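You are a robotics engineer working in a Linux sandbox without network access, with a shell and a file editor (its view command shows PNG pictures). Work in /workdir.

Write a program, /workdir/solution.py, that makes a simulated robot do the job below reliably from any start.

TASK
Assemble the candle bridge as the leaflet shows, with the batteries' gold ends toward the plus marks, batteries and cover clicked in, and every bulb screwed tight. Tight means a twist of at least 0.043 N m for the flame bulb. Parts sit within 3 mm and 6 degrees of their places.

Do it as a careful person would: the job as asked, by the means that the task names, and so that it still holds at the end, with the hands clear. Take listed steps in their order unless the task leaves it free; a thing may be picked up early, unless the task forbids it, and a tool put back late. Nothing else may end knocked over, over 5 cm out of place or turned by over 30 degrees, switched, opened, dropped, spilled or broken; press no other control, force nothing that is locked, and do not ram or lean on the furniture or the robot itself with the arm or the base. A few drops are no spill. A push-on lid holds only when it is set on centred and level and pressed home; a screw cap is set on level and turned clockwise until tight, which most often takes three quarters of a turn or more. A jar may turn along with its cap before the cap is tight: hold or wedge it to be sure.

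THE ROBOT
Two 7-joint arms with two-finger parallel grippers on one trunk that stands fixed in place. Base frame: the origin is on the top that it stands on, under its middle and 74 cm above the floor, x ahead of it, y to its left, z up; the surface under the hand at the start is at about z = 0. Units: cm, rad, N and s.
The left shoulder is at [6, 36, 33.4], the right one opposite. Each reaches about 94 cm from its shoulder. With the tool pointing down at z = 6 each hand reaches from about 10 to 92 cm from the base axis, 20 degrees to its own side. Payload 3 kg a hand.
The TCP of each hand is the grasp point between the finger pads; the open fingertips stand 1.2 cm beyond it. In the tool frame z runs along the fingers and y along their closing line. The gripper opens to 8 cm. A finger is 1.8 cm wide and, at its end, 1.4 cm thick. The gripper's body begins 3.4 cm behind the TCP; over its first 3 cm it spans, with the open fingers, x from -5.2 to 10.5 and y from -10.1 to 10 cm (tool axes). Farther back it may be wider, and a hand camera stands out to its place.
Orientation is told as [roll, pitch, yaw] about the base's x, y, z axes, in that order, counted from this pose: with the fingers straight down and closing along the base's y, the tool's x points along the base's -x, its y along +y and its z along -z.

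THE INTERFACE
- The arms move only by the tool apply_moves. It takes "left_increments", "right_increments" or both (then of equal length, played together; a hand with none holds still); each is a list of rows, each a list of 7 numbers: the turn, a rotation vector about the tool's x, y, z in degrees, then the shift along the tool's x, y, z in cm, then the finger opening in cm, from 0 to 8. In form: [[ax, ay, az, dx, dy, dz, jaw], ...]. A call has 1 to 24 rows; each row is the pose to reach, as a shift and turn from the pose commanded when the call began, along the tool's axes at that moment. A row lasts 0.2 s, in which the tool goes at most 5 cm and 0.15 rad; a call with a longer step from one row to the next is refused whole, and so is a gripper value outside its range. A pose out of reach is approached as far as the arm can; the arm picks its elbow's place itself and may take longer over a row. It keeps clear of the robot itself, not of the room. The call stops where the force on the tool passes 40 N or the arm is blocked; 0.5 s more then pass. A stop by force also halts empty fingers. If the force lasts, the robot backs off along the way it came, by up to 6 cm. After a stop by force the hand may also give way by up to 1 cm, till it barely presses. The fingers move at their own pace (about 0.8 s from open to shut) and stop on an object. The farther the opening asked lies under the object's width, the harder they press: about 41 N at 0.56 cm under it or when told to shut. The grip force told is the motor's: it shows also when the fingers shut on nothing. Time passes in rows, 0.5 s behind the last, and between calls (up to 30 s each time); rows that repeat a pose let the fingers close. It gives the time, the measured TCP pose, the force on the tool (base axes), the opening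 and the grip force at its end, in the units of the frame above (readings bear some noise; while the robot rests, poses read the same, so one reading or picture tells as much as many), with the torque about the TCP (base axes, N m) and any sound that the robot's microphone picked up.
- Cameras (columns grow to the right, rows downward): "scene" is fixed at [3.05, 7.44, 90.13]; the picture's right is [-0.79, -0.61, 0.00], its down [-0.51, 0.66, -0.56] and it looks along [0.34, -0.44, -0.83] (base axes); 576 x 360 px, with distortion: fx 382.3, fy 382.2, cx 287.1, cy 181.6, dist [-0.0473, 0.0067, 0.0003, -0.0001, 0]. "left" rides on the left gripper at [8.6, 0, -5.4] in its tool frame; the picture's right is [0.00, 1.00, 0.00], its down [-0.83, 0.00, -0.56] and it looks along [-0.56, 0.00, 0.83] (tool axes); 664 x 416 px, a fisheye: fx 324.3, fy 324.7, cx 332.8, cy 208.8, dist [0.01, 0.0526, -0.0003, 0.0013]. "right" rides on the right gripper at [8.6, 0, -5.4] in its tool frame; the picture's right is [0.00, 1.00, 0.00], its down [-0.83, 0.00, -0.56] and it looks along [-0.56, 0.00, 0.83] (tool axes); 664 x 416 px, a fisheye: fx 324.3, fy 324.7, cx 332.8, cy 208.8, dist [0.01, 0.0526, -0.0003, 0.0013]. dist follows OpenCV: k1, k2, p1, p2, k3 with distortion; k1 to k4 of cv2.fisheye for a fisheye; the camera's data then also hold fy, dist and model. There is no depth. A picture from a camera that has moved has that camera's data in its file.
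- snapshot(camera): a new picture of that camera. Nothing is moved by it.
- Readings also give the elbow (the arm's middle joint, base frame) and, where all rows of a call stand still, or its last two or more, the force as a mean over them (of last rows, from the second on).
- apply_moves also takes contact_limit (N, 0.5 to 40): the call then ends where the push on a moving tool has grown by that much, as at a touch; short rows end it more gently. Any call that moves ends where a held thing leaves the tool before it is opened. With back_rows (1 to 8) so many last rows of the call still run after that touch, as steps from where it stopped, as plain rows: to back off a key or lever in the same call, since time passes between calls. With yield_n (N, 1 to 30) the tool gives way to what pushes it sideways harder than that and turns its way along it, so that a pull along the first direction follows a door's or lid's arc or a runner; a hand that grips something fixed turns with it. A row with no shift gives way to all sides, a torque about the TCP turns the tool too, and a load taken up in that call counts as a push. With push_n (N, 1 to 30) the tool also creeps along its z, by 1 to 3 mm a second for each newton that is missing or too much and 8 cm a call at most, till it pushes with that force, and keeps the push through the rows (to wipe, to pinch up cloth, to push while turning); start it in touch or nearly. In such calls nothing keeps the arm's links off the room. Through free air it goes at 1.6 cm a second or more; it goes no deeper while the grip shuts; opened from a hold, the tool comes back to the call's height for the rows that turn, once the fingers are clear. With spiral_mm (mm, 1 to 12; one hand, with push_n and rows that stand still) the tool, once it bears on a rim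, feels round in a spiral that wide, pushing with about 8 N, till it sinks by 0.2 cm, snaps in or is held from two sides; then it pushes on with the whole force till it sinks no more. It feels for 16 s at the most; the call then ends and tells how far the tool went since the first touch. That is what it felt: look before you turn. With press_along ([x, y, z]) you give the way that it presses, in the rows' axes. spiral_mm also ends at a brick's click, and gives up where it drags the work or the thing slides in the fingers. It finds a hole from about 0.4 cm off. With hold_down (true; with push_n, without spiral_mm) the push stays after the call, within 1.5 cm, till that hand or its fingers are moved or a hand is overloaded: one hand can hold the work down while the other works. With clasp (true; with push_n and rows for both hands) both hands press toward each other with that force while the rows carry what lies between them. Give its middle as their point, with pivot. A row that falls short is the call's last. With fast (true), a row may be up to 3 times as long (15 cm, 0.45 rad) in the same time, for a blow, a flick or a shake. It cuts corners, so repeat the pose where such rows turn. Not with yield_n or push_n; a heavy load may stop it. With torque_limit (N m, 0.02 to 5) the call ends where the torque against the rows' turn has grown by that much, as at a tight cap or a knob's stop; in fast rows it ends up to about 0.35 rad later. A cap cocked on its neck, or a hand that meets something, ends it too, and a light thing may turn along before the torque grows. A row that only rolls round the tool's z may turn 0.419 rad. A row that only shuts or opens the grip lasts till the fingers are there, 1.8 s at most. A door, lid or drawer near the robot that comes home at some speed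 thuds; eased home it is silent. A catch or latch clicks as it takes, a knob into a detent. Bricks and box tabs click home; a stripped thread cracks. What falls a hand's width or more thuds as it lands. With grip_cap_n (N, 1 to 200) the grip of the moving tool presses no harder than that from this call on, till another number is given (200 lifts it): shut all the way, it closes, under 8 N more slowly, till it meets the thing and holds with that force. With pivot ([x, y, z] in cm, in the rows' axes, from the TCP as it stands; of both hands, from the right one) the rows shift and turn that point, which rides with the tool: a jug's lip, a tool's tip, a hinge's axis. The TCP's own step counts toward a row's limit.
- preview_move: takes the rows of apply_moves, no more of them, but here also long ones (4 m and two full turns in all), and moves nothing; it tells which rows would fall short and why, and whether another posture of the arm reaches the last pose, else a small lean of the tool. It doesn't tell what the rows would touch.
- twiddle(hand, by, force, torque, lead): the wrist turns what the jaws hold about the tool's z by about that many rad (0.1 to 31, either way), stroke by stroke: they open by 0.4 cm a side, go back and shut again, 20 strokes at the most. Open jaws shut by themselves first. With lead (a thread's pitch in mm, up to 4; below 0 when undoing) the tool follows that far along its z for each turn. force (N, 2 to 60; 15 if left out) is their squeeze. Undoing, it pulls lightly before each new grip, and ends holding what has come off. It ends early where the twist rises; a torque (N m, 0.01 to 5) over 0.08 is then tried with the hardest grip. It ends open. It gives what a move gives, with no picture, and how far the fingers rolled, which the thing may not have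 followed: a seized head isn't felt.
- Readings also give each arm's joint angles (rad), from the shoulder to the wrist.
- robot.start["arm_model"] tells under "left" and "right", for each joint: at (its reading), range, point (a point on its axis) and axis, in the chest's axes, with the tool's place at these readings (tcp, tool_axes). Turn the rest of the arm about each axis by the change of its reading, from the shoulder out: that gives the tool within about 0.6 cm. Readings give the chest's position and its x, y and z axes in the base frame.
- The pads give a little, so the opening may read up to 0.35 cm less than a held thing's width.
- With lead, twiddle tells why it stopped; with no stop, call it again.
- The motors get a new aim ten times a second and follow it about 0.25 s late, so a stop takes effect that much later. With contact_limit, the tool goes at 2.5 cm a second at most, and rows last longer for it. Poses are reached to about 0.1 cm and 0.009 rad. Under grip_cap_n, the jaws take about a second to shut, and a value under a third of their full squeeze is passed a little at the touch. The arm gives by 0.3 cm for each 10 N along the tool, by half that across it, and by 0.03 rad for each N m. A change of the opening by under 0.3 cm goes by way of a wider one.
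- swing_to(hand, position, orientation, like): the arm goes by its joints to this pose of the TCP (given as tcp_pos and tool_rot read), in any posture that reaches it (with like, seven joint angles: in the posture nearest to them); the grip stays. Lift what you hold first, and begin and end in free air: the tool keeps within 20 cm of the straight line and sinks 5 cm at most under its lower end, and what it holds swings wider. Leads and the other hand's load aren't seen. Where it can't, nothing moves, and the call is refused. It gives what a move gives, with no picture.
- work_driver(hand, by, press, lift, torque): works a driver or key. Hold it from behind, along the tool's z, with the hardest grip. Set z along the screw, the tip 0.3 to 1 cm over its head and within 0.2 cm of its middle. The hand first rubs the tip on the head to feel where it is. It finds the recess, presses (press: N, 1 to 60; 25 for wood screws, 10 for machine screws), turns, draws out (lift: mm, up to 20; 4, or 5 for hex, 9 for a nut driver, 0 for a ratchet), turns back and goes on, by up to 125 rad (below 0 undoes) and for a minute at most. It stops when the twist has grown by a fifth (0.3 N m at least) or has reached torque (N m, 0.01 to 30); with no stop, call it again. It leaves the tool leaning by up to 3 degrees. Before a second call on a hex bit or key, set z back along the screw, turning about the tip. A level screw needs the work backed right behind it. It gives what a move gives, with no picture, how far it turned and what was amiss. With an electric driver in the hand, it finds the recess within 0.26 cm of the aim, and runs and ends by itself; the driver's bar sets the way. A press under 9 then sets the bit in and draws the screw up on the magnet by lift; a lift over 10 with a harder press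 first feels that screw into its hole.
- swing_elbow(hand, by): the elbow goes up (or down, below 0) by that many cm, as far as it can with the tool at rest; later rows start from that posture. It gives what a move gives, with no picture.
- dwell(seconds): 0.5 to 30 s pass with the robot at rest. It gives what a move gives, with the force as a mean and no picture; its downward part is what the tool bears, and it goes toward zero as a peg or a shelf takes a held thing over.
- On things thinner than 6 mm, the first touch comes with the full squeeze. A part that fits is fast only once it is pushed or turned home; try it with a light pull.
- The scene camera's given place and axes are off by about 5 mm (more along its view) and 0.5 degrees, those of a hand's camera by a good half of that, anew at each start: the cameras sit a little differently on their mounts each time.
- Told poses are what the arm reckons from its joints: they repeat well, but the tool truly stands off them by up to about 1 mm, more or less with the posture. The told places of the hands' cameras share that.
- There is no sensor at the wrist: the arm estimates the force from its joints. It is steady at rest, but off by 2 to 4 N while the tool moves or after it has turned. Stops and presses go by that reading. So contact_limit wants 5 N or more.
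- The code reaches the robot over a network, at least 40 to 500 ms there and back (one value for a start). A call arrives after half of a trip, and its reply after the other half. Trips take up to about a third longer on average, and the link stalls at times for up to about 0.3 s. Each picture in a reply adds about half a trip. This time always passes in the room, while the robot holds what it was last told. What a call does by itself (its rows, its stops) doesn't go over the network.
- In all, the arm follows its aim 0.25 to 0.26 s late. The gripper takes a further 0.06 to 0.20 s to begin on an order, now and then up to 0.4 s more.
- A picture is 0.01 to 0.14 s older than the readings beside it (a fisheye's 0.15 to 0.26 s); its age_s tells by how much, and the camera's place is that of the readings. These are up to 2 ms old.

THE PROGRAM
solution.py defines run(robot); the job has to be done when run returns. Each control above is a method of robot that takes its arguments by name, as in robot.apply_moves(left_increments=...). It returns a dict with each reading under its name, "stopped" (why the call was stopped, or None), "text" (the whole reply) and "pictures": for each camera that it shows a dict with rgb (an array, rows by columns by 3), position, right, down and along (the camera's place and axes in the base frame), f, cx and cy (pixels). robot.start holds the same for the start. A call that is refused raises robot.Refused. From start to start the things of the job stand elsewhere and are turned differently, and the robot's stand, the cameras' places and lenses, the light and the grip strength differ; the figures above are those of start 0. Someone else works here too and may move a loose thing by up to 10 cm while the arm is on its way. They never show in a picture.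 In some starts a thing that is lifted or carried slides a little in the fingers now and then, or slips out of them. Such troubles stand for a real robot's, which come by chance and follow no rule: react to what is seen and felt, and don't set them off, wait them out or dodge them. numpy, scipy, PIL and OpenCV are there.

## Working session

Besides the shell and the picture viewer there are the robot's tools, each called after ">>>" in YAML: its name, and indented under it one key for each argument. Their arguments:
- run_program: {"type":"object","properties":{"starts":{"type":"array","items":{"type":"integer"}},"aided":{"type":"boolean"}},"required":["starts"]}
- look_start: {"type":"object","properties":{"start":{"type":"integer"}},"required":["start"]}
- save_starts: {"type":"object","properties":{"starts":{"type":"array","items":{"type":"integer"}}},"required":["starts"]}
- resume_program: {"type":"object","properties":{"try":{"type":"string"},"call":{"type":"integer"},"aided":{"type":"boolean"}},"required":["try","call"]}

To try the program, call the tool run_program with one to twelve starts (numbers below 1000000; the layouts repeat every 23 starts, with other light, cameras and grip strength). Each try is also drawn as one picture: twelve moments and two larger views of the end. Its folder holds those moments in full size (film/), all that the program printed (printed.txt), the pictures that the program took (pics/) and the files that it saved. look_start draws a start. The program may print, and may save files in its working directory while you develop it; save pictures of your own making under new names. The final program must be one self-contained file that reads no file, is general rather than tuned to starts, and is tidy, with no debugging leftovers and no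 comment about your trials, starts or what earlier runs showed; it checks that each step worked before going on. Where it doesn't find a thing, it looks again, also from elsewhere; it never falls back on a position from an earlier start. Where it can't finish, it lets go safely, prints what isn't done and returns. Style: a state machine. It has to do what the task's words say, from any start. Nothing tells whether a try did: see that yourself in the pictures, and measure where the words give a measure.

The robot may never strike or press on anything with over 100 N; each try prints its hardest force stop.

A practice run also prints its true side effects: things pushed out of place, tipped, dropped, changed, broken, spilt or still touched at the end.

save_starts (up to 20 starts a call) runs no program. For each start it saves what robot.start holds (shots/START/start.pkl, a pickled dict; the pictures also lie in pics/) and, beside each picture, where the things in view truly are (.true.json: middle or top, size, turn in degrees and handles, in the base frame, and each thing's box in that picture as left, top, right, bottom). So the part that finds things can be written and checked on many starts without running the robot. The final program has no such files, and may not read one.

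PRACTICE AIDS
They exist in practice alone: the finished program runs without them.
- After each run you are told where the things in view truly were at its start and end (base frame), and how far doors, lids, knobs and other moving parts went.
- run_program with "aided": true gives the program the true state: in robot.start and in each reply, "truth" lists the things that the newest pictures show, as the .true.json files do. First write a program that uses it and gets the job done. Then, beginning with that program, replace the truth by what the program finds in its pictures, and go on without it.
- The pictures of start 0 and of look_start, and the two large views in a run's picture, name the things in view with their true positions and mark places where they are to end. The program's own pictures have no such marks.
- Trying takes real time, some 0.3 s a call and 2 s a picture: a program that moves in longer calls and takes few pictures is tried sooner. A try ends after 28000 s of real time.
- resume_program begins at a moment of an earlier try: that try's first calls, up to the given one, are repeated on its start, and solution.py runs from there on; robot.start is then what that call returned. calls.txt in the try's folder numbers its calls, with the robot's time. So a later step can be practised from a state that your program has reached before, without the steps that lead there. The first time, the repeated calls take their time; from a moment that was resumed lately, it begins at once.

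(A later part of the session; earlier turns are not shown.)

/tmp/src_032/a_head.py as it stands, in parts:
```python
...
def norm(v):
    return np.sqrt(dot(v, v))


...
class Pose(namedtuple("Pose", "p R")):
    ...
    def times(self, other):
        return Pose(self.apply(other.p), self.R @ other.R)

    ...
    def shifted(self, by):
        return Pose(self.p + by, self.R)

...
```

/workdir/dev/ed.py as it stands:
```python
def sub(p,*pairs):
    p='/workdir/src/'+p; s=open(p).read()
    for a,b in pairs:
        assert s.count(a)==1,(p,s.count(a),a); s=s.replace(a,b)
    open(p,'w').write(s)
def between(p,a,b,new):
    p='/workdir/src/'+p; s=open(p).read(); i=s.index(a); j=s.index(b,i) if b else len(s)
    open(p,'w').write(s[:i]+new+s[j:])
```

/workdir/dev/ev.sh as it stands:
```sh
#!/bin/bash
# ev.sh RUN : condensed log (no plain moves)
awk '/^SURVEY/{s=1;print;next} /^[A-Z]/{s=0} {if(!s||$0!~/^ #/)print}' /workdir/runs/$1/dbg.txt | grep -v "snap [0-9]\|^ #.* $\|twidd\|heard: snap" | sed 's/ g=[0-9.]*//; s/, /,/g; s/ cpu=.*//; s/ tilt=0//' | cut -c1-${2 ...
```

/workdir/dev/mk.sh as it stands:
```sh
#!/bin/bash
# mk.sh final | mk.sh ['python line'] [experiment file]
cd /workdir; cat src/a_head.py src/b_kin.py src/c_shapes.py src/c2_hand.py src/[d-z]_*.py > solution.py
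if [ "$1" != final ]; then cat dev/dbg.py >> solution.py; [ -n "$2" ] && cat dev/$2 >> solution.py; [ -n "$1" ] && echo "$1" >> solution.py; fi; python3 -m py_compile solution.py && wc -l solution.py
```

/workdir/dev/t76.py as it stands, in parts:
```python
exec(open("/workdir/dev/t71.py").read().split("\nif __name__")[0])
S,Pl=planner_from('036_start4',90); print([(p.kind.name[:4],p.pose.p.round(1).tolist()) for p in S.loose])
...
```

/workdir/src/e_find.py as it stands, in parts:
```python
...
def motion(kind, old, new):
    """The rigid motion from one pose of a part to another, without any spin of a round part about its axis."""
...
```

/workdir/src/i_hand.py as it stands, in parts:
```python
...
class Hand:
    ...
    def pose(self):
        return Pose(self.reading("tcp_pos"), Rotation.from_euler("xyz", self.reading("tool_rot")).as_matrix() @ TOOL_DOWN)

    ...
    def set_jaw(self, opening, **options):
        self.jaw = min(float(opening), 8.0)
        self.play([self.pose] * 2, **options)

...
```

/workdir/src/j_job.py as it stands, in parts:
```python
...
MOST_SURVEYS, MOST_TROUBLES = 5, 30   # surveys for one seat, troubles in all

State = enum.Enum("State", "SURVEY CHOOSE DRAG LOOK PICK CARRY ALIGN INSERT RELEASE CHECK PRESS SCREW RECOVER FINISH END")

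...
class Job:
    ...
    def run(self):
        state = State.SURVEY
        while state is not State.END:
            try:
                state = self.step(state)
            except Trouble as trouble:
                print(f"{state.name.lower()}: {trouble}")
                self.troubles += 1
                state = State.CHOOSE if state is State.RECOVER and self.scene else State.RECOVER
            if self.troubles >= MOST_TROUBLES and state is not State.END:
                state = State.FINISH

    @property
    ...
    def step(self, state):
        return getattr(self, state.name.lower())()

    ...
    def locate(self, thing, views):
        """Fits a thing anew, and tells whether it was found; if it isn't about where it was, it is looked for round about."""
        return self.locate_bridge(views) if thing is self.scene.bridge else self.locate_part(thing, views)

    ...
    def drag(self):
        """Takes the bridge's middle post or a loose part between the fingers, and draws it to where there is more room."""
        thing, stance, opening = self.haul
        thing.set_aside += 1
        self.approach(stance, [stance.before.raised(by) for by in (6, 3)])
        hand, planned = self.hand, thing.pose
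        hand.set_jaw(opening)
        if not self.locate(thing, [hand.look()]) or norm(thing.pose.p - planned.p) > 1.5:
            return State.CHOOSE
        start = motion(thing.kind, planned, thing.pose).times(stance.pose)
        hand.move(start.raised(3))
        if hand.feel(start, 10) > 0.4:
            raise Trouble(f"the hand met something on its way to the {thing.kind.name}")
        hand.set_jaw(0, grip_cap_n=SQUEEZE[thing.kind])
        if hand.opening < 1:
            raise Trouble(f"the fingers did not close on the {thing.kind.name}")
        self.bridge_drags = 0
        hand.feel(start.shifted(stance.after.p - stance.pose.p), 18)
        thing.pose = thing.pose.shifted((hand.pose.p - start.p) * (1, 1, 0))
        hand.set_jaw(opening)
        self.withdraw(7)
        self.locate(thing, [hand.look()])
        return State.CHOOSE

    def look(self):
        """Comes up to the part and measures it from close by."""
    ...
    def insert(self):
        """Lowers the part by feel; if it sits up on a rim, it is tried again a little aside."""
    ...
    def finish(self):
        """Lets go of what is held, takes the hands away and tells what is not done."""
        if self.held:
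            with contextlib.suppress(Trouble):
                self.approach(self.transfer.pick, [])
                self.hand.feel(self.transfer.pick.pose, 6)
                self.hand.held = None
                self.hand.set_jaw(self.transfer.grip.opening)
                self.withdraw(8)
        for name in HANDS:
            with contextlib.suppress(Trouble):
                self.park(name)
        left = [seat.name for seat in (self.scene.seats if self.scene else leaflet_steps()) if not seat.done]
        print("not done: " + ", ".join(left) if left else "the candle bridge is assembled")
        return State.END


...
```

```bash
cd /workdir && cat > /tmp/e.py <<'E'
import sys; sys.path.insert(0,'/workdir/dev')
from ed import *
sub('j_job.py',('''        hand, planned = self.hand, thing.pose
        hand.set_jaw(opening)
        if not self.locate(thing, [hand.look()]) or norm(thing.pose.p - planned.p) > 1.5:
            return State.CHOOSE
        start = motion(thing.kind, planned, thing.pose).times(stance.pose)
''','''        hand, planned = self.hand, thing.pose.p
        hand.set_jaw(opening)
        if not self.locate(thing, [hand.look()]) or norm(thing.pose.p - planned) > 0.8:
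            return State.CHOOSE
        start = stance.pose.shifted((thing.pose.p - planned) * (1, 1, 0))
'''),
('''        while state is not State.END:
            try:
                state = self.step(state)
            except Trouble as trouble:
''','''        while state is not State.FINISH and self.troubles < MOST_TROUBLES:
            try:
                state = self.step(state)
            except (Trouble, ValueError, IndexError) as trouble:   # the latter two where a fit or a plan comes to nothing
'''),
('''            if self.troubles >= MOST_TROUBLES and state is not State.END:
                state = State.FINISH
''','''        self.step(State.FINISH)
'''),(' FINISH END")',' FINISH")'),('''        return State.END
''',''))
E
python3 /tmp/e.py; grep -n "END" src/*; for r in 032_start165; do dev/ev.sh $r 170 | awk '/^LOOK drip ring at \+0/{f=1} f' | grep -v "^   bridge\|^   held" | head -60; done
```

```text
LOOK drip ring at +0 cm
   sleeve ev=0.45 ag=0.86 p=[25.53,35.36,3.94] ax=[-0.0,0.0,1.0] err=[-0.07,0.06,-0.06] 
   sleeve ev=0.56 ag=0.85 p=[25.55,35.35,4.03] ax=[-0.0,0.0,1.0] err=[-0.05,0.05,0.03] 
PICK drip ring at +0 cm
CARRY drip ring at +0 cm
ALIGN drip ring at +0 cm
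INSERT drip ring at +0 cm
RELEASE drip ring at +0 cm
   sleeve ev=0.72 ag=0.77 p=[48.01,14.08,2.9] ax=[-0.0,-0.0,1.0] err=[0.01,0.08,-0.0] 
CHOOSE drip ring at +0 cm
   right cost=0.3 drip ring at [26.3,34.7,0.5] grip=0 seat
LOOK drip ring at +0 cm
   drip ring ev=0.70 ag=0.68 p=[26.44,34.71,0.55] ax=[-0.0,-0.0,1.0] err=[-0.06,0.01,-0.05] 
   drip ring ev=0.67 ag=0.73 p=[26.42,34.72,0.55] ax=[0.0,-0.0,1.0] err=[-0.08,0.02,-0.05] 
PICK drip ring at +0 cm
CARRY drip ring at +0 cm
ALIGN drip ring at +0 cm
INSERT drip ring at +0 cm
ALIGN drip ring at +0 cm
INSERT drip ring at +0 cm
ALIGN drip ring at +0 cm
INSERT drip ring at +0 cm
ALIGN drip ring at +0 cm
INSERT drip ring at +0 cm
ALIGN drip ring at +0 cm
INSERT drip ring at +0 cm
RELEASE drip ring at +0 cm
CHECK drip ring at +0 cm
   drip ring ev=0.53 ag=0.64 p=[36.82,1.54,8.18] ax=[-0.01,-0.01,1.0] err=[-0.18,0.14,-0.22] off=[-0.15,0.07,-0.22]
CHOOSE drip ring at +0 cm
   left cost=0.3 sleeve at [47.1,5.8,2.9] grip=0 seat
LOOK sleeve at -12 cm
   sleeve ev=0.76 ag=0.91 p=[47.14,5.79,2.9] ax=[-0.0,0.0,1.0] err=[-0.06,-0.01,-0.0] 
   sleeve ev=0.78 ag=0.83 p=[47.11,5.79,2.9] ax=[-0.0,0.0,1.0] err=[-0.09,-0.01,0.0] 
PICK sleeve at -12 cm
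CARRY sleeve at -12 cm
ALIGN sleeve at -12 cm
INSERT sleeve at -12 cm
RELEASE sleeve at -12 cm
CHECK sleeve at -12 cm
   sleeve ev=0.63 ag=0.77 p=[36.95,13.52,7.32] ax=[-0.0,-0.01,1.0] err=[0.05,0.02,-0.08] off=[0.01,0.13,0.0]
CHOOSE sleeve at -12 cm
   left cost=0.2 sleeve at [22.9,0.1,2.9] grip=0 seat
LOOK sleeve at +12 cm
   sleeve ev=0.74 ag=0.87 p=[23.05,0.09,2.9] ax=[0.0,-0.0,1.0] err=[-0.05,-0.01,0.0] 
   sleeve ev=0.71 ag=0.78 p=[23.07,0.09,2.9] ax=[0.0,-0.0,1.0] err=[-0.03,-0.01,0.0] 
PICK sleeve at +12 cm
CARRY sleeve at +12 cm
ALIGN sleeve at +12 cm
INSERT sleeve at +12 cm
RELEASE sleeve at +12 cm
CHECK sleeve at +12 cm
   sleeve ev=0.56 ag=0.78 p=[37.01,-10.51,7.23] ax=[0.0,-0.01,1.0] err=[-0.09,0.09,-0.17] off=[-0.09,-0.01,-0.06]
CHOOSE sleeve at +12 cm
   right cost=0.4 sleeve at [16.0,5.9,2.9] grip=0 seat
LOOK sleeve at -6 cm
   sleeve ev=0.56 ag=0.87 p=[15.98,5.9,2.9] ax=[0.0,0.0,1.0] err=[-0.12,0.0,0.0] 
   sleeve ev=0.71 ag=0.78 p=[16.0,5.89,2.9] ax=[0.0,-0.0,1.0] err=[-0.1,-0.01,0.0] 
PICK sleeve at -6 cm
CARRY sleeve at -6 cm
```

```bash
cd /workdir && awk '/^LOOK drip ring at \+0/{n++} n==2' runs/032_start165/dbg.txt | sed 's/ g=[0-9.]*//; s/, /,/g; s/ cpu=.*//' | grep -v snap | awk '/^CARRY/{f=1} f' | cut -c1-140 | head -56; cat dev/t67.py; python3 dev/t67.py 031 032 | tail -30
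```

```text
CARRY drip ring at +0 cm
 #349 swing r t=549 p=[37.03,1.5,22.07] r=[0.0,0.0,2.62] F=[-1.3,1.3,-0.9] o=3.92 [0.7,-0.0,0.1,2.4,0.0,0.8,-1.7] 
ALIGN drip ring at +0 cm
   held d=[0.02,-0.01,-0.2] rot=[-0.0,-0.01,-0.0] ev=0.42 ag=0.72 err=[-0.06,0.04,0.11] tilt=0
   bridge agree=0.81 p=[33.52,1.52,0.05] err=[0.02,0.02,0.05] tilt=0 yaw=-89.7/-90.0
 #352 apply* r t=553 p=[36.97,1.51,17.04] r=[0.0,0.01,2.61] F=[-2.2,0.4,1.4] o=3.92  
   held d=[0.03,-0.02,-0.19] rot=[-0.01,-0.01,-0.0] ev=0.35 ag=0.74 err=[-0.1,0.11,0.12] tilt=0
   bridge agree=0.78 p=[33.5,1.53,0.05] err=[-0.0,0.03,0.05] tilt=0 yaw=-89.7/-90.0
 #355 apply r t=555 p=[37.04,1.57,17.07] r=[-0.0,0.01,2.61] F=[-0.4,2.1,-1.4] o=3.92  
INSERT drip ring at +0 cm
 #356 apply* r t=557 p=[36.98,1.57,15.92] r=[-0.01,0.01,2.61] F=[-0.8,-1.3,0.5] o=3.92  
 #357 apply r t=558 p=[36.98,1.54,16.99] r=[-0.0,0.01,2.61] F=[-0.7,-2.0,-2.0] o=3.92  
ALIGN drip ring at +0 cm
   held d=[0.03,-0.01,-0.2] rot=[-0.0,-0.01,0.0] ev=0.35 ag=0.78 err=[-0.08,0.04,0.13] tilt=1
   bridge agree=0.73 p=[33.49,1.51,0.06] err=[-0.01,0.01,0.06] tilt=0 yaw=-89.7/-90.0
 #360 apply r t=560 p=[36.99,1.57,17.08] r=[-0.01,0.01,2.62] F=[0.7,-1.8,-0.6] o=3.92  
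   held d=[0.03,-0.02,-0.19] rot=[-0.0,-0.01,0.0] ev=0.36 ag=0.76 err=[-0.08,0.07,0.11] tilt=1
   bridge agree=0.75 p=[33.49,1.52,0.06] err=[-0.01,0.02,0.06] tilt=0 yaw=-89.7/-90.0
 #363 apply r t=562 p=[36.99,1.58,17.06] r=[0.0,0.02,2.62] F=[1.2,-2.1,0.0] o=3.92  
INSERT drip ring at +0 cm
 #364 apply* r t=565 p=[36.99,1.57,15.8] r=[0.0,0.02,2.62] F=[-2.0,1.2,0.0] o=3.92  
 #365 apply r t=565 p=[36.95,1.59,17.06] r=[0.0,0.02,2.62] F=[-0.6,-1.0,-1.3] o=3.92  
ALIGN drip ring at +0 cm
   held d=[0.03,-0.01,-0.2] rot=[-0.0,-0.01,-0.0] ev=0.39 ag=0.78 err=[-0.1,0.07,0.1] tilt=1
   bridge agree=0.78 p=[33.5,1.53,0.06] err=[-0.0,0.03,0.06] tilt=0 yaw=-89.7/-90.0
 #368 apply r t=568 p=[36.79,1.63,17.04] r=[-0.01,0.01,2.61] F=[-3.3,0.9,-0.1] o=3.92  
   held d=[0.04,-0.02,-0.19] rot=[-0.01,-0.02,0.0] ev=0.37 ag=0.74 err=[-0.05,0.03,0.08] tilt=1
   bridge agree=0.75 p=[33.49,1.52,0.06] err=[-0.01,0.02,0.06] tilt=0 yaw=-89.7/-90.0
 #371 apply r t=570 p=[36.8,1.63,17.04] r=[-0.01,0.01,2.61] F=[-3.0,0.7,-0.1] o=3.92  
INSERT drip ring at +0 cm
 #372 apply* r t=572 p=[36.86,1.58,15.64] r=[-0.0,0.01,2.61] F=[1.0,-0.1,-0.3] o=3.92  
 #373 apply r t=573 p=[36.67,1.69,17.08] r=[-0.01,0.01,2.61] F=[0.4,0.2,0.6] o=3.92  
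ALIGN drip ring at +0 cm
   held d=[0.03,-0.01,-0.2] rot=[-0.0,-0.01,0.0] ev=0.35 ag=0.74 err=[-0.09,0.09,0.11] tilt=1
   bridge agree=0.78 p=[33.47,1.52,0.05] err=[-0.03,0.02,0.05] tilt=0 yaw=-89.7/-90.0
 #376 apply r t=575 p=[37.09,1.4,17.05] r=[-0.0,0.01,2.61] F=[1.9,0.2,0.2] o=3.92  
   held d=[0.03,-0.01,-0.2] rot=[-0.0,-0.01,0.0] ev=0.35 ag=0.78 err=[-0.06,0.08,0.1] tilt=1
   bridge agree=0.76 p=[33.47,1.51,0.05] err=[-0.03,0.01,0.05] tilt=0 yaw=-89.7/-90.0
 #379 apply r t=577 p=[37.17,1.52,17.02] r=[0.0,0.01,2.62] F=[1.1,0.0,0.2] o=3.92  
INSERT drip ring at +0 cm
 #380 apply* r t=579 p=[37.16,1.52,16.04] r=[0.0,0.01,2.62] F=[-1.3,0.8,2.1] o=3.92  
 #381 apply r t=580 p=[37.12,1.49,16.99] r=[0.0,0.01,2.62] F=[2.5,-1.7,-0.9] o=3.92  
ALIGN drip ring at +0 cm
   held d=[0.03,-0.01,-0.2] rot=[-0.0,-0.01,-0.0] ev=0.37 ag=0.78 err=[-0.04,0.08,0.13] tilt=0
   bridge agree=0.76 p=[33.48,1.52,0.05] err=[-0.02,0.02,0.05] tilt=0 yaw=-89.7/-90.0
 #384 apply r t=582 p=[36.87,1.34,17.11] r=[0.0,0.01,2.61] F=[1.9,-0.2,-0.9] o=3.92  
   held d=[0.03,-0.02,-0.2] rot=[-0.01,-0.01,-0.0] ev=0.40 ag=0.72 err=[-0.09,0.04,0.05] tilt=0
   bridge agree=0.76 p=[33.49,1.51,0.06] err=[-0.01,0.01,0.06] tilt=0 yaw=-89.7/-90.0
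 #387 apply r t=584 p=[36.86,1.35,17.09] r=[-0.01,0.01,2.62] F=[2.7,-1.7,-0.8] o=3.92  
INSERT drip ring at +0 cm
 #388 apply* r t=586 p=[36.88,1.47,15.56] r=[-0.01,0.01,2.62] F=[-0.9,3.0,2.9] o=3.92  
 #389 apply* r t=588 p=[36.85,1.41,14.34] r=[-0.02,0.01,2.62] F=[2.2,3.0,-2.1] o=3.92  
RELEASE drip ring at +0 cm
 #390 apply r t=589 p=[36.82,1.35,14.34] r=[-0.01,0.01,2.62] F=[2.9,2.2,-1.7] o=4.51  
 #391 apply r t=590 p=[36.81,1.28,22.37] r=[-0.01,0.01,2.62] F=[1.9,-0.4,-3.0] o=4.51  
CHECK drip ring at +0 cm
import re,glob,sys,numpy as np
kind=sys.argv[1]; rows=[]
for f in sorted(sum((glob.glob(f'/workdir/runs/{r}*/dbg.txt') for r in sys.argv[2:]),[])):
    L=open(f).read().split('\n'); 
    for i,l in enumerate(L):
        if l.startswith('INSERT '+kind):
            P=lambda l:np.array(eval(re.search(r'p=(\[.*?\])',l)[1]))
            a=next(x for x in L[i::-1] if x.startswith(' #') and 'apply' in x); j=next(k for k in range(i+1,len(L)) if re.match('[A-Z]+ |  TROUBLE',L[k]))
            b=[x for x in L[i+1:j] if 'apply*' in x]
            h=next(x for x in L[i::-1] if x.startswith('   held')); br=next((x for x in L[i:i-6:-1] if x.startswith('   bridge')),None)
            if not b or not br: continue
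            E=lambda l:np.array(eval(m[1])) if (m:=re.search(r'err=(\[.*?\])',l)) else np.full(3,np.nan)
            r=eval(re.search(r'r=(\[.*?\])',a)[1]); e=E(h)-E(br)
            rows.append((f.split('/')[-2][:3]+f.split('start')[-1][:-8].rjust(4),l.split()[-3],round(P(a)[2]-P(b[-1])[2],2),r[1],e.round(2).tolist(),L[j].split()[0]))
ok=[r for r in rows if r[-1] in('SCREW','RELEASE')]
print(len(rows),len(ok),np.sort([r[2] for r in ok])[:15],np.nanpercentile([r[4][2] for r in ok],[0,5,50,95,100]),np.nanpercentile([np.hypot(*r[4][:2]) for r in ok],[50,90,100]))
for r in rows:
    if r not in ok or (kind=='bulb' and abs(r[3])>.2): print(*r)
0 0 [] nan nan
numpy/lib/_nanfunctions_impl.py:1616: RuntimeWarning: Mean of empty slice
  return np.nanmean(a, axis, out=out, keepdims=keepdims)
```

```bash
cd /workdir && for k in drip sleeve bulb battery cover; do python3 dev/t67.py $k 031 032 2>/dev/null | head -1; done; python3 dev/st.py 031 032 | cut -c1-420
```

```text
110 100 [2.47 2.75 3.33 3.48 3.51 4.21 4.23 4.27 4.27 4.28 4.28 4.29 4.31 4.31
100 98 [3.24 3.27 4.78 4.82 4.86 4.93 4.96 5.39 6.11 6.16 6.18 6.18 6.18 6.19
102 90 [1.13 1.16 1.17 1.2  1.22 1.24 1.24 1.26 1.26 1.27 1.27 1.28 1.28 1.28
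40 40 [0.87 0.87 0.9  0.91 0.92 0.92 0.92 0.92 0.92 0.93 0.96 0.96 0.98 0.98
20 20 [2.8  2.91 2.97 2.98 3.   3.01 3.02 3.03 3.04 3.04 3.05 3.07 3.07 3.07
031_start164 | cpu | 104/335 | {'cover at +0 cm': 2, 'drip ring at +0 cm': 3} | PI:cover at +0 cm:d[0.5, 0.1, -0.1]r0.0 | AL:cover at +0 cm:d[0.5, 0.1, -0.1]r0.0 | AL:cover at +0 cm:d[0.4, 0.1, -0.1]r0.0
031_start168 | cpu | 137/337 | {'sleeve at +0 cm': 2} | T:drip ring at +0 cm:the fingers closed to 0.0 cm at the
031_start171 | cpu | 101/338 | {'cover at +0 cm': 2} | PI:cover at +0 cm:d[0.4, 0.2, -0.1]r0.01 | AL:cover at +0 cm:d[-0.4, 0.2, -0.0]r-0.02 | AL:cover at +0 cm:d[-1.8, 0.2, -0.2]r-0.03 | AL:cover at +0 cm:d[-0.4, 0.2, -0.1]r-0.03 | AL:cover at +0 cm:d[-0.4, 0.2, -0.1]r-0.02 | AL:cover at +0 cm:d[-2.0, 0.1, -0.1]r-0.02 | AL:cover at +0 cm:d[-2.5, 0.1, -0.1]r-0.02 | AL:cover at +0 cm:d[-2.2, 0.1, -0.1]r-0.02 | AL:drip
031_start172 | cpu | 105/340 | {'battery at +3 cm': 2, 'drip ring at +0 cm': 2}
031_start174 | cpu | 126/334 | {'cover at +0 cm': 2, 'drip ring at +0 cm': 2, 'bulb at +0 cm': 13} | T:battery at +3 cm:the hand does not get to its pose | T:drip ring at +6 cm:the fingers closed to 0.0 cm at the | PI:sleeve at +0 cm:d[0.1, 0.0, -0.0]r-0.06 | AL:bulb at +0 cm:d[-0.0, -0.0, -0.2]r0.01 | AL:bulb at +0 cm:d[-0.0, 0.0, -0.2]r0.0 | AL:bulb at +0 cm:d[0.2, -0.0, 0.3]r0.03 | AL:bulb at +0 cm:d[0.2, 0.0, 0.2
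031_start176 | cpu | 148/349 | {} | T:sleeve at +0 cm:the bridge is not to be seen at its | survey@sleeve at +0 cm
031_start178 | cpu | 124/355 | {'cover at +0 cm': 2, 'drip ring at +0 cm': 3} | PI:drip ring at +0 cm:d[0.0, -0.0, -0.2]r0.01 | AL:drip ring at +0 cm:d[0.0, -0.0, -0.2]r0.02 | AL:drip ring at +0 cm:d[0.0, -0.0, -0.2]r0.01 | survey@drip ring at +0 cm
031_start180 | cpu | 107/330 | {'drip ring at +0 cm': 2} | T:drip ring at -12 cm:the fingers closed to 0.0 cm at the
031_start181 | cpu | 167/342 | {'drip ring at +0 cm': 3} | survey@drip ring at +0 cm | T:drip ring at +0 cm:the hand does not get to its pose
031_start182 | cpu | 117/338 | {'battery at +3 cm': 2, 'sleeve at +0 cm': 3} | AL:cover at +0 cm:d[-0.0, -0.0, 0.2]r0.07 | AL:cover at +0 cm:d[-0.0, 0.0, 0.2]r0.06 | AL:cover at +0 cm:d[-0.0, -0.0, 0.2]r0.06 | T:sleeve at -6 cm:stopped (right hand): the held thin | survey@sleeve at -6 cm | AL:sleeve at +0 cm:d[-0.5, -0.0, 0.4]r-0.0 | AL:sleeve at +0 cm:d[-0.6, -0.0, 0.4]r-0.0
032_start161 | cpu | 110/342 | {} | survey@drip ring at +0 cm | AL:sleeve at +12 cm:d[0.2, -0.0, -0.2]r-0.02 | T:sleeve at -6 cm:the hand does not get to its pose | T:bulb at -6 cm:the bridge is not to be seen at its | survey@bulb at -6 cm
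032_start162 | cpu | 69/335 | {'cover at +0 cm': 2}
032_start163 | cpu | 63/337 | {'drip ring at -6 cm': 2} | AL:drip ring at +12 cm:d[0.0, 0.0, 0.3]r-0.0 | AL:drip ring at +12 cm:d[0.0, -0.0, 0.3]r-0.01 | PI:drip ring at +6 cm:d[0.1, -0.0, 0.4]r0.01 | AL:drip ring at +6 cm:d[0.1, -0.0, 0.4]r0.01 | AL:bulb at -12 cm:d[-0.0, -0.0, 0.2]r0.01
032_start165 | cpu | 76/347 | {'drip ring at +6 cm': 3, 'drip ring at +0 cm': 6}
032_start166 | cpu | 85/342 | {'cover at +0 cm': 2}
032_start167 | cpu | 108/329 | {'battery at +3 cm': 2, 'cover at +0 cm': 2, 'bulb at +0 cm': 2} | T:battery at +3 cm:the hand met something on its way t
032_start170 | cpu | 65/331 | {'drip ring at -6 cm': 2}
032_start173 | cpu | 111/345 | {'cover at +0 cm': 2, 'drip ring at +0 cm': 2} | AL:battery at -3 cm:d[0.0, 0.1, 0.3]r0.0 | T:battery at +3 cm:the fingers closed to 0.0 cm at the | T:cover at +0 cm:stopped in row 3 (right hand): the | survey@cover at +0 cm | T:drip ring at -6 cm:stopped in row 4 (left hand): the h | survey@drip ring at -6 cm
032_start175 | cpu | 84/338 | {'battery at -3 cm': 2, 'battery at +3 cm': 2}
032_start177 | cpu | 123/339 | {'cover at +0 cm': 2, 'drip ring at +0 cm': 2} | AL:cover at +0 cm:d[-0.5, -0.0, 0.0]r0.0 | AL:cover at +0 cm:d[-0.5, -0.0, 0.0]r0.01 | AL:cover at +0 cm:d[-0.1, -0.0, 0.2]r-0.06 | AL:cover at +0 cm:d[-0.1, -0.0, 0.1]r-0.07 | survey@drip ring at +0 cm | T:sleeve at +6 cm:the sleeve has left the fingers | survey@sleeve at +6 cm | T:sleeve at +0 cm:the sleeve has left the fingers | survey
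('CHECK', 'battery') 80 [0.33 0.34 0.34 0.34] 0.56
('CHECK', 'bulb') 112 [0.3  0.3  0.33 0.38] 0.58
('CHECK', 'cover') 40 [0.54 0.55 0.55 0.56] 0.65
('CHECK', 'drip ring') 100 [0.31 0.35 0.37 0.38] 0.49
('CHECK', 'sleeve') 100 [0.   0.18 0.25 0.28] 0.56
('LOOK', 'battery') 97 [0.   0.17 0.24 0.29] 0.51
('LOOK', 'bulb') 184 [0.19 0.22 0.26 0.27] 0.57
('LOOK', 'cover') 60 [0.29 0.31 0.32 0.35] 0.79
('LOOK', 'drip ring') 218 [-0.05 -0.05  0.    0.  ] 0.56
('LOOK', 'sleeve') 231 [0.23 0.24 0.25 0.26] 0.64
('RELEASE', 'battery') 5 [0.37 0.37 0.38 0.45] 0.38
('RELEASE', 'bulb') 2 [0.43 0.45] 0.44
('RELEASE', 'cover') 9 [0.59 0.6  0.66 0.73] 0.78
('RELEASE', 'sleeve') 11 [0.56 0.57 0.58 0.58] 0.67
('SURVEY', 'cover') 1 [0.01] 0.01
('SURVEY', 'drip ring') 7 [-0. -0. -0.  0.] 0.0
('SURVEY', 'sleeve') 12 [-0. -0. -0. -0.] 0.0
('bridge', 'battery') 172 [0.3  0.56 0.57 0.58] 0.73
('bridge', 'bulb') 321 [0.08 0.15 0.18 0.44] 0.73
('bridge', 'cover') 86 [0.53 0.53 0.54 0.56] 0.66
('bridge', 'drip ring') 327 [0.62 0.62 0.62 0.63] 0.75
('bridge', 'sleeve') 318 [0. 0. 0. 0.] 0.76
('held', 'battery') 136 [0.02 0.04 0.05 0.06] 0.26 [0.54 0.54 0.56 0.59] 0.79
('held', 'bulb') 297 [0.01 0.05 0.08 0.1 ] 0.35 [0.36 0.43 0.45 0.45] 0.6
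('held', 'cover') 95 [0.04 0.04 0.04 0.04] 0.22 [0.21 0.23 0.28 0.28] 0.86
('held', 'drip ring') 350 [0.13 0.14 0.15 0.17] 0.34 [0.41 0.46 0.46 0.48] 0.67
('held', 'sleeve') 312 [0.09 0.11 0.12 0.13] 0.51 [0.35 0.39 0.4  0.42] 0.58
```

```bash
cd /workdir && dev/ev.sh 031_start171 170 | awk '/^LOOK cover/{f=1} /^LOOK drip/{f=0} f' | head -70
```

```text
LOOK cover at +0 cm
   cover ev=0.40 ag=0.90 p=[32.5,-43.99,1.55] ax=[0.0,0.0,1.0]  
   cover ev=0.31 ag=0.90 p=[32.48,-44.0,1.55] ax=[-0.0,0.0,1.0]  
PICK cover at +0 cm
   held d=[0.35,0.17,-0.06] rot=[0.03,0.01,0.0] ev=0.04 ag=0.21 
CARRY cover at +0 cm
ALIGN cover at +0 cm
   held d=[-0.45,0.19,-0.04] rot=[0.03,-0.02,0.0] ev=0.07 ag=0.23 
   held d=[-1.85,0.18,-0.17] rot=[0.03,-0.03,0.0] ev=0.04 ag=0.28 
CARRY cover at +0 cm
ALIGN cover at +0 cm
   held d=[-0.41,0.17,-0.11] rot=[0.04,-0.03,0.0] ev=0.06 ag=0.36 
CARRY cover at +0 cm
ALIGN cover at +0 cm
   held d=[-0.4,0.16,-0.07] rot=[0.04,-0.02,0.0] ev=0.07 ag=0.39 
   bridge agree=0.63 p=[33.07,-9.85,0.01] err=[-0.03,0.05,0.01] yaw=-89.5/-89.0
   held d=[-1.97,0.14,-0.07] rot=[0.05,-0.02,0.0] ev=0.04 ag=0.29 
   bridge agree=0.57 p=[33.09,-9.86,-0.0] err=[-0.01,0.04,-0.0] yaw=-89.5/-89.0
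CARRY cover at +0 cm
ALIGN cover at +0 cm
   held d=[-2.47,0.12,-0.08] rot=[0.05,-0.02,0.0] ev=0.04 ag=0.29 
   held d=[-2.19,0.12,-0.08] rot=[0.05,-0.02,0.0] ev=0.05 ag=0.28 
INSERT cover at +0 cm
RELEASE cover at +0 cm
   cover ev=0.82 ag=0.86 p=[16.4,-2.52,1.55] ax=[-0.0,0.0,1.0]  
CHOOSE cover at +0 cm
   left cost=3.1 cover at [16.4,-2.5,1.6] grip=0 seat
LOOK cover at +0 cm
   cover ev=0.84 ag=0.91 p=[16.35,-2.51,1.55] ax=[0.0,0.0,1.0]  
   cover ev=0.85 ag=0.92 p=[16.36,-2.49,1.55] ax=[-0.0,0.0,1.0]  
PICK cover at +0 cm
   held d=[-0.01,-0.02,0.02] rot=[0.01,-0.0,-0.0] ev=0.23 ag=0.90 
CARRY cover at +0 cm
ALIGN cover at +0 cm
   held d=[-0.04,-0.0,0.05] rot=[0.0,-0.0,-0.0] ev=0.20 ag=0.88 
   bridge agree=0.67 p=[33.1,-9.86,0.03] err=[-0.0,0.04,0.03] yaw=-89.6/-89.0
   held d=[0.04,-0.0,0.04] rot=[0.01,-0.02,0.0] ev=0.18 ag=0.84 
   bridge agree=0.65 p=[33.12,-9.85,0.03] err=[0.02,0.05,0.03] yaw=-89.7/-89.0
INSERT cover at +0 cm
RELEASE cover at +0 cm
CHECK cover at +0 cm
   bridge agree=0.62 p=[33.58,-9.87,0.05] err=[-0.02,0.03,0.05] yaw=-90.6/-90.0
   cover ev=0.85 ag=0.93 p=[30.04,-9.9,2.91] ax=[0.0,0.01,1.0]  off=[0.06,-0.07,0.11]
PRESS cover at +0 cm
CHECK cover at +0 cm
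   bridge agree=0.70 p=[33.63,-9.89,-0.01] err=[0.03,0.01,-0.01] yaw=-90.5/-90.0
   cover ev=0.64 ag=0.79 p=[30.03,-9.87,2.71] ax=[0.01,-0.0,1.0]  off=[-0.0,-0.01,-0.04]
CHOOSE cover at +0 cm
   right cost=0.1 drip ring at [21.3,27.7,0.6] grip=0 seat
```

```bash
cd /workdir && dev/mk.sh
```

```text
2262 solution.py
```

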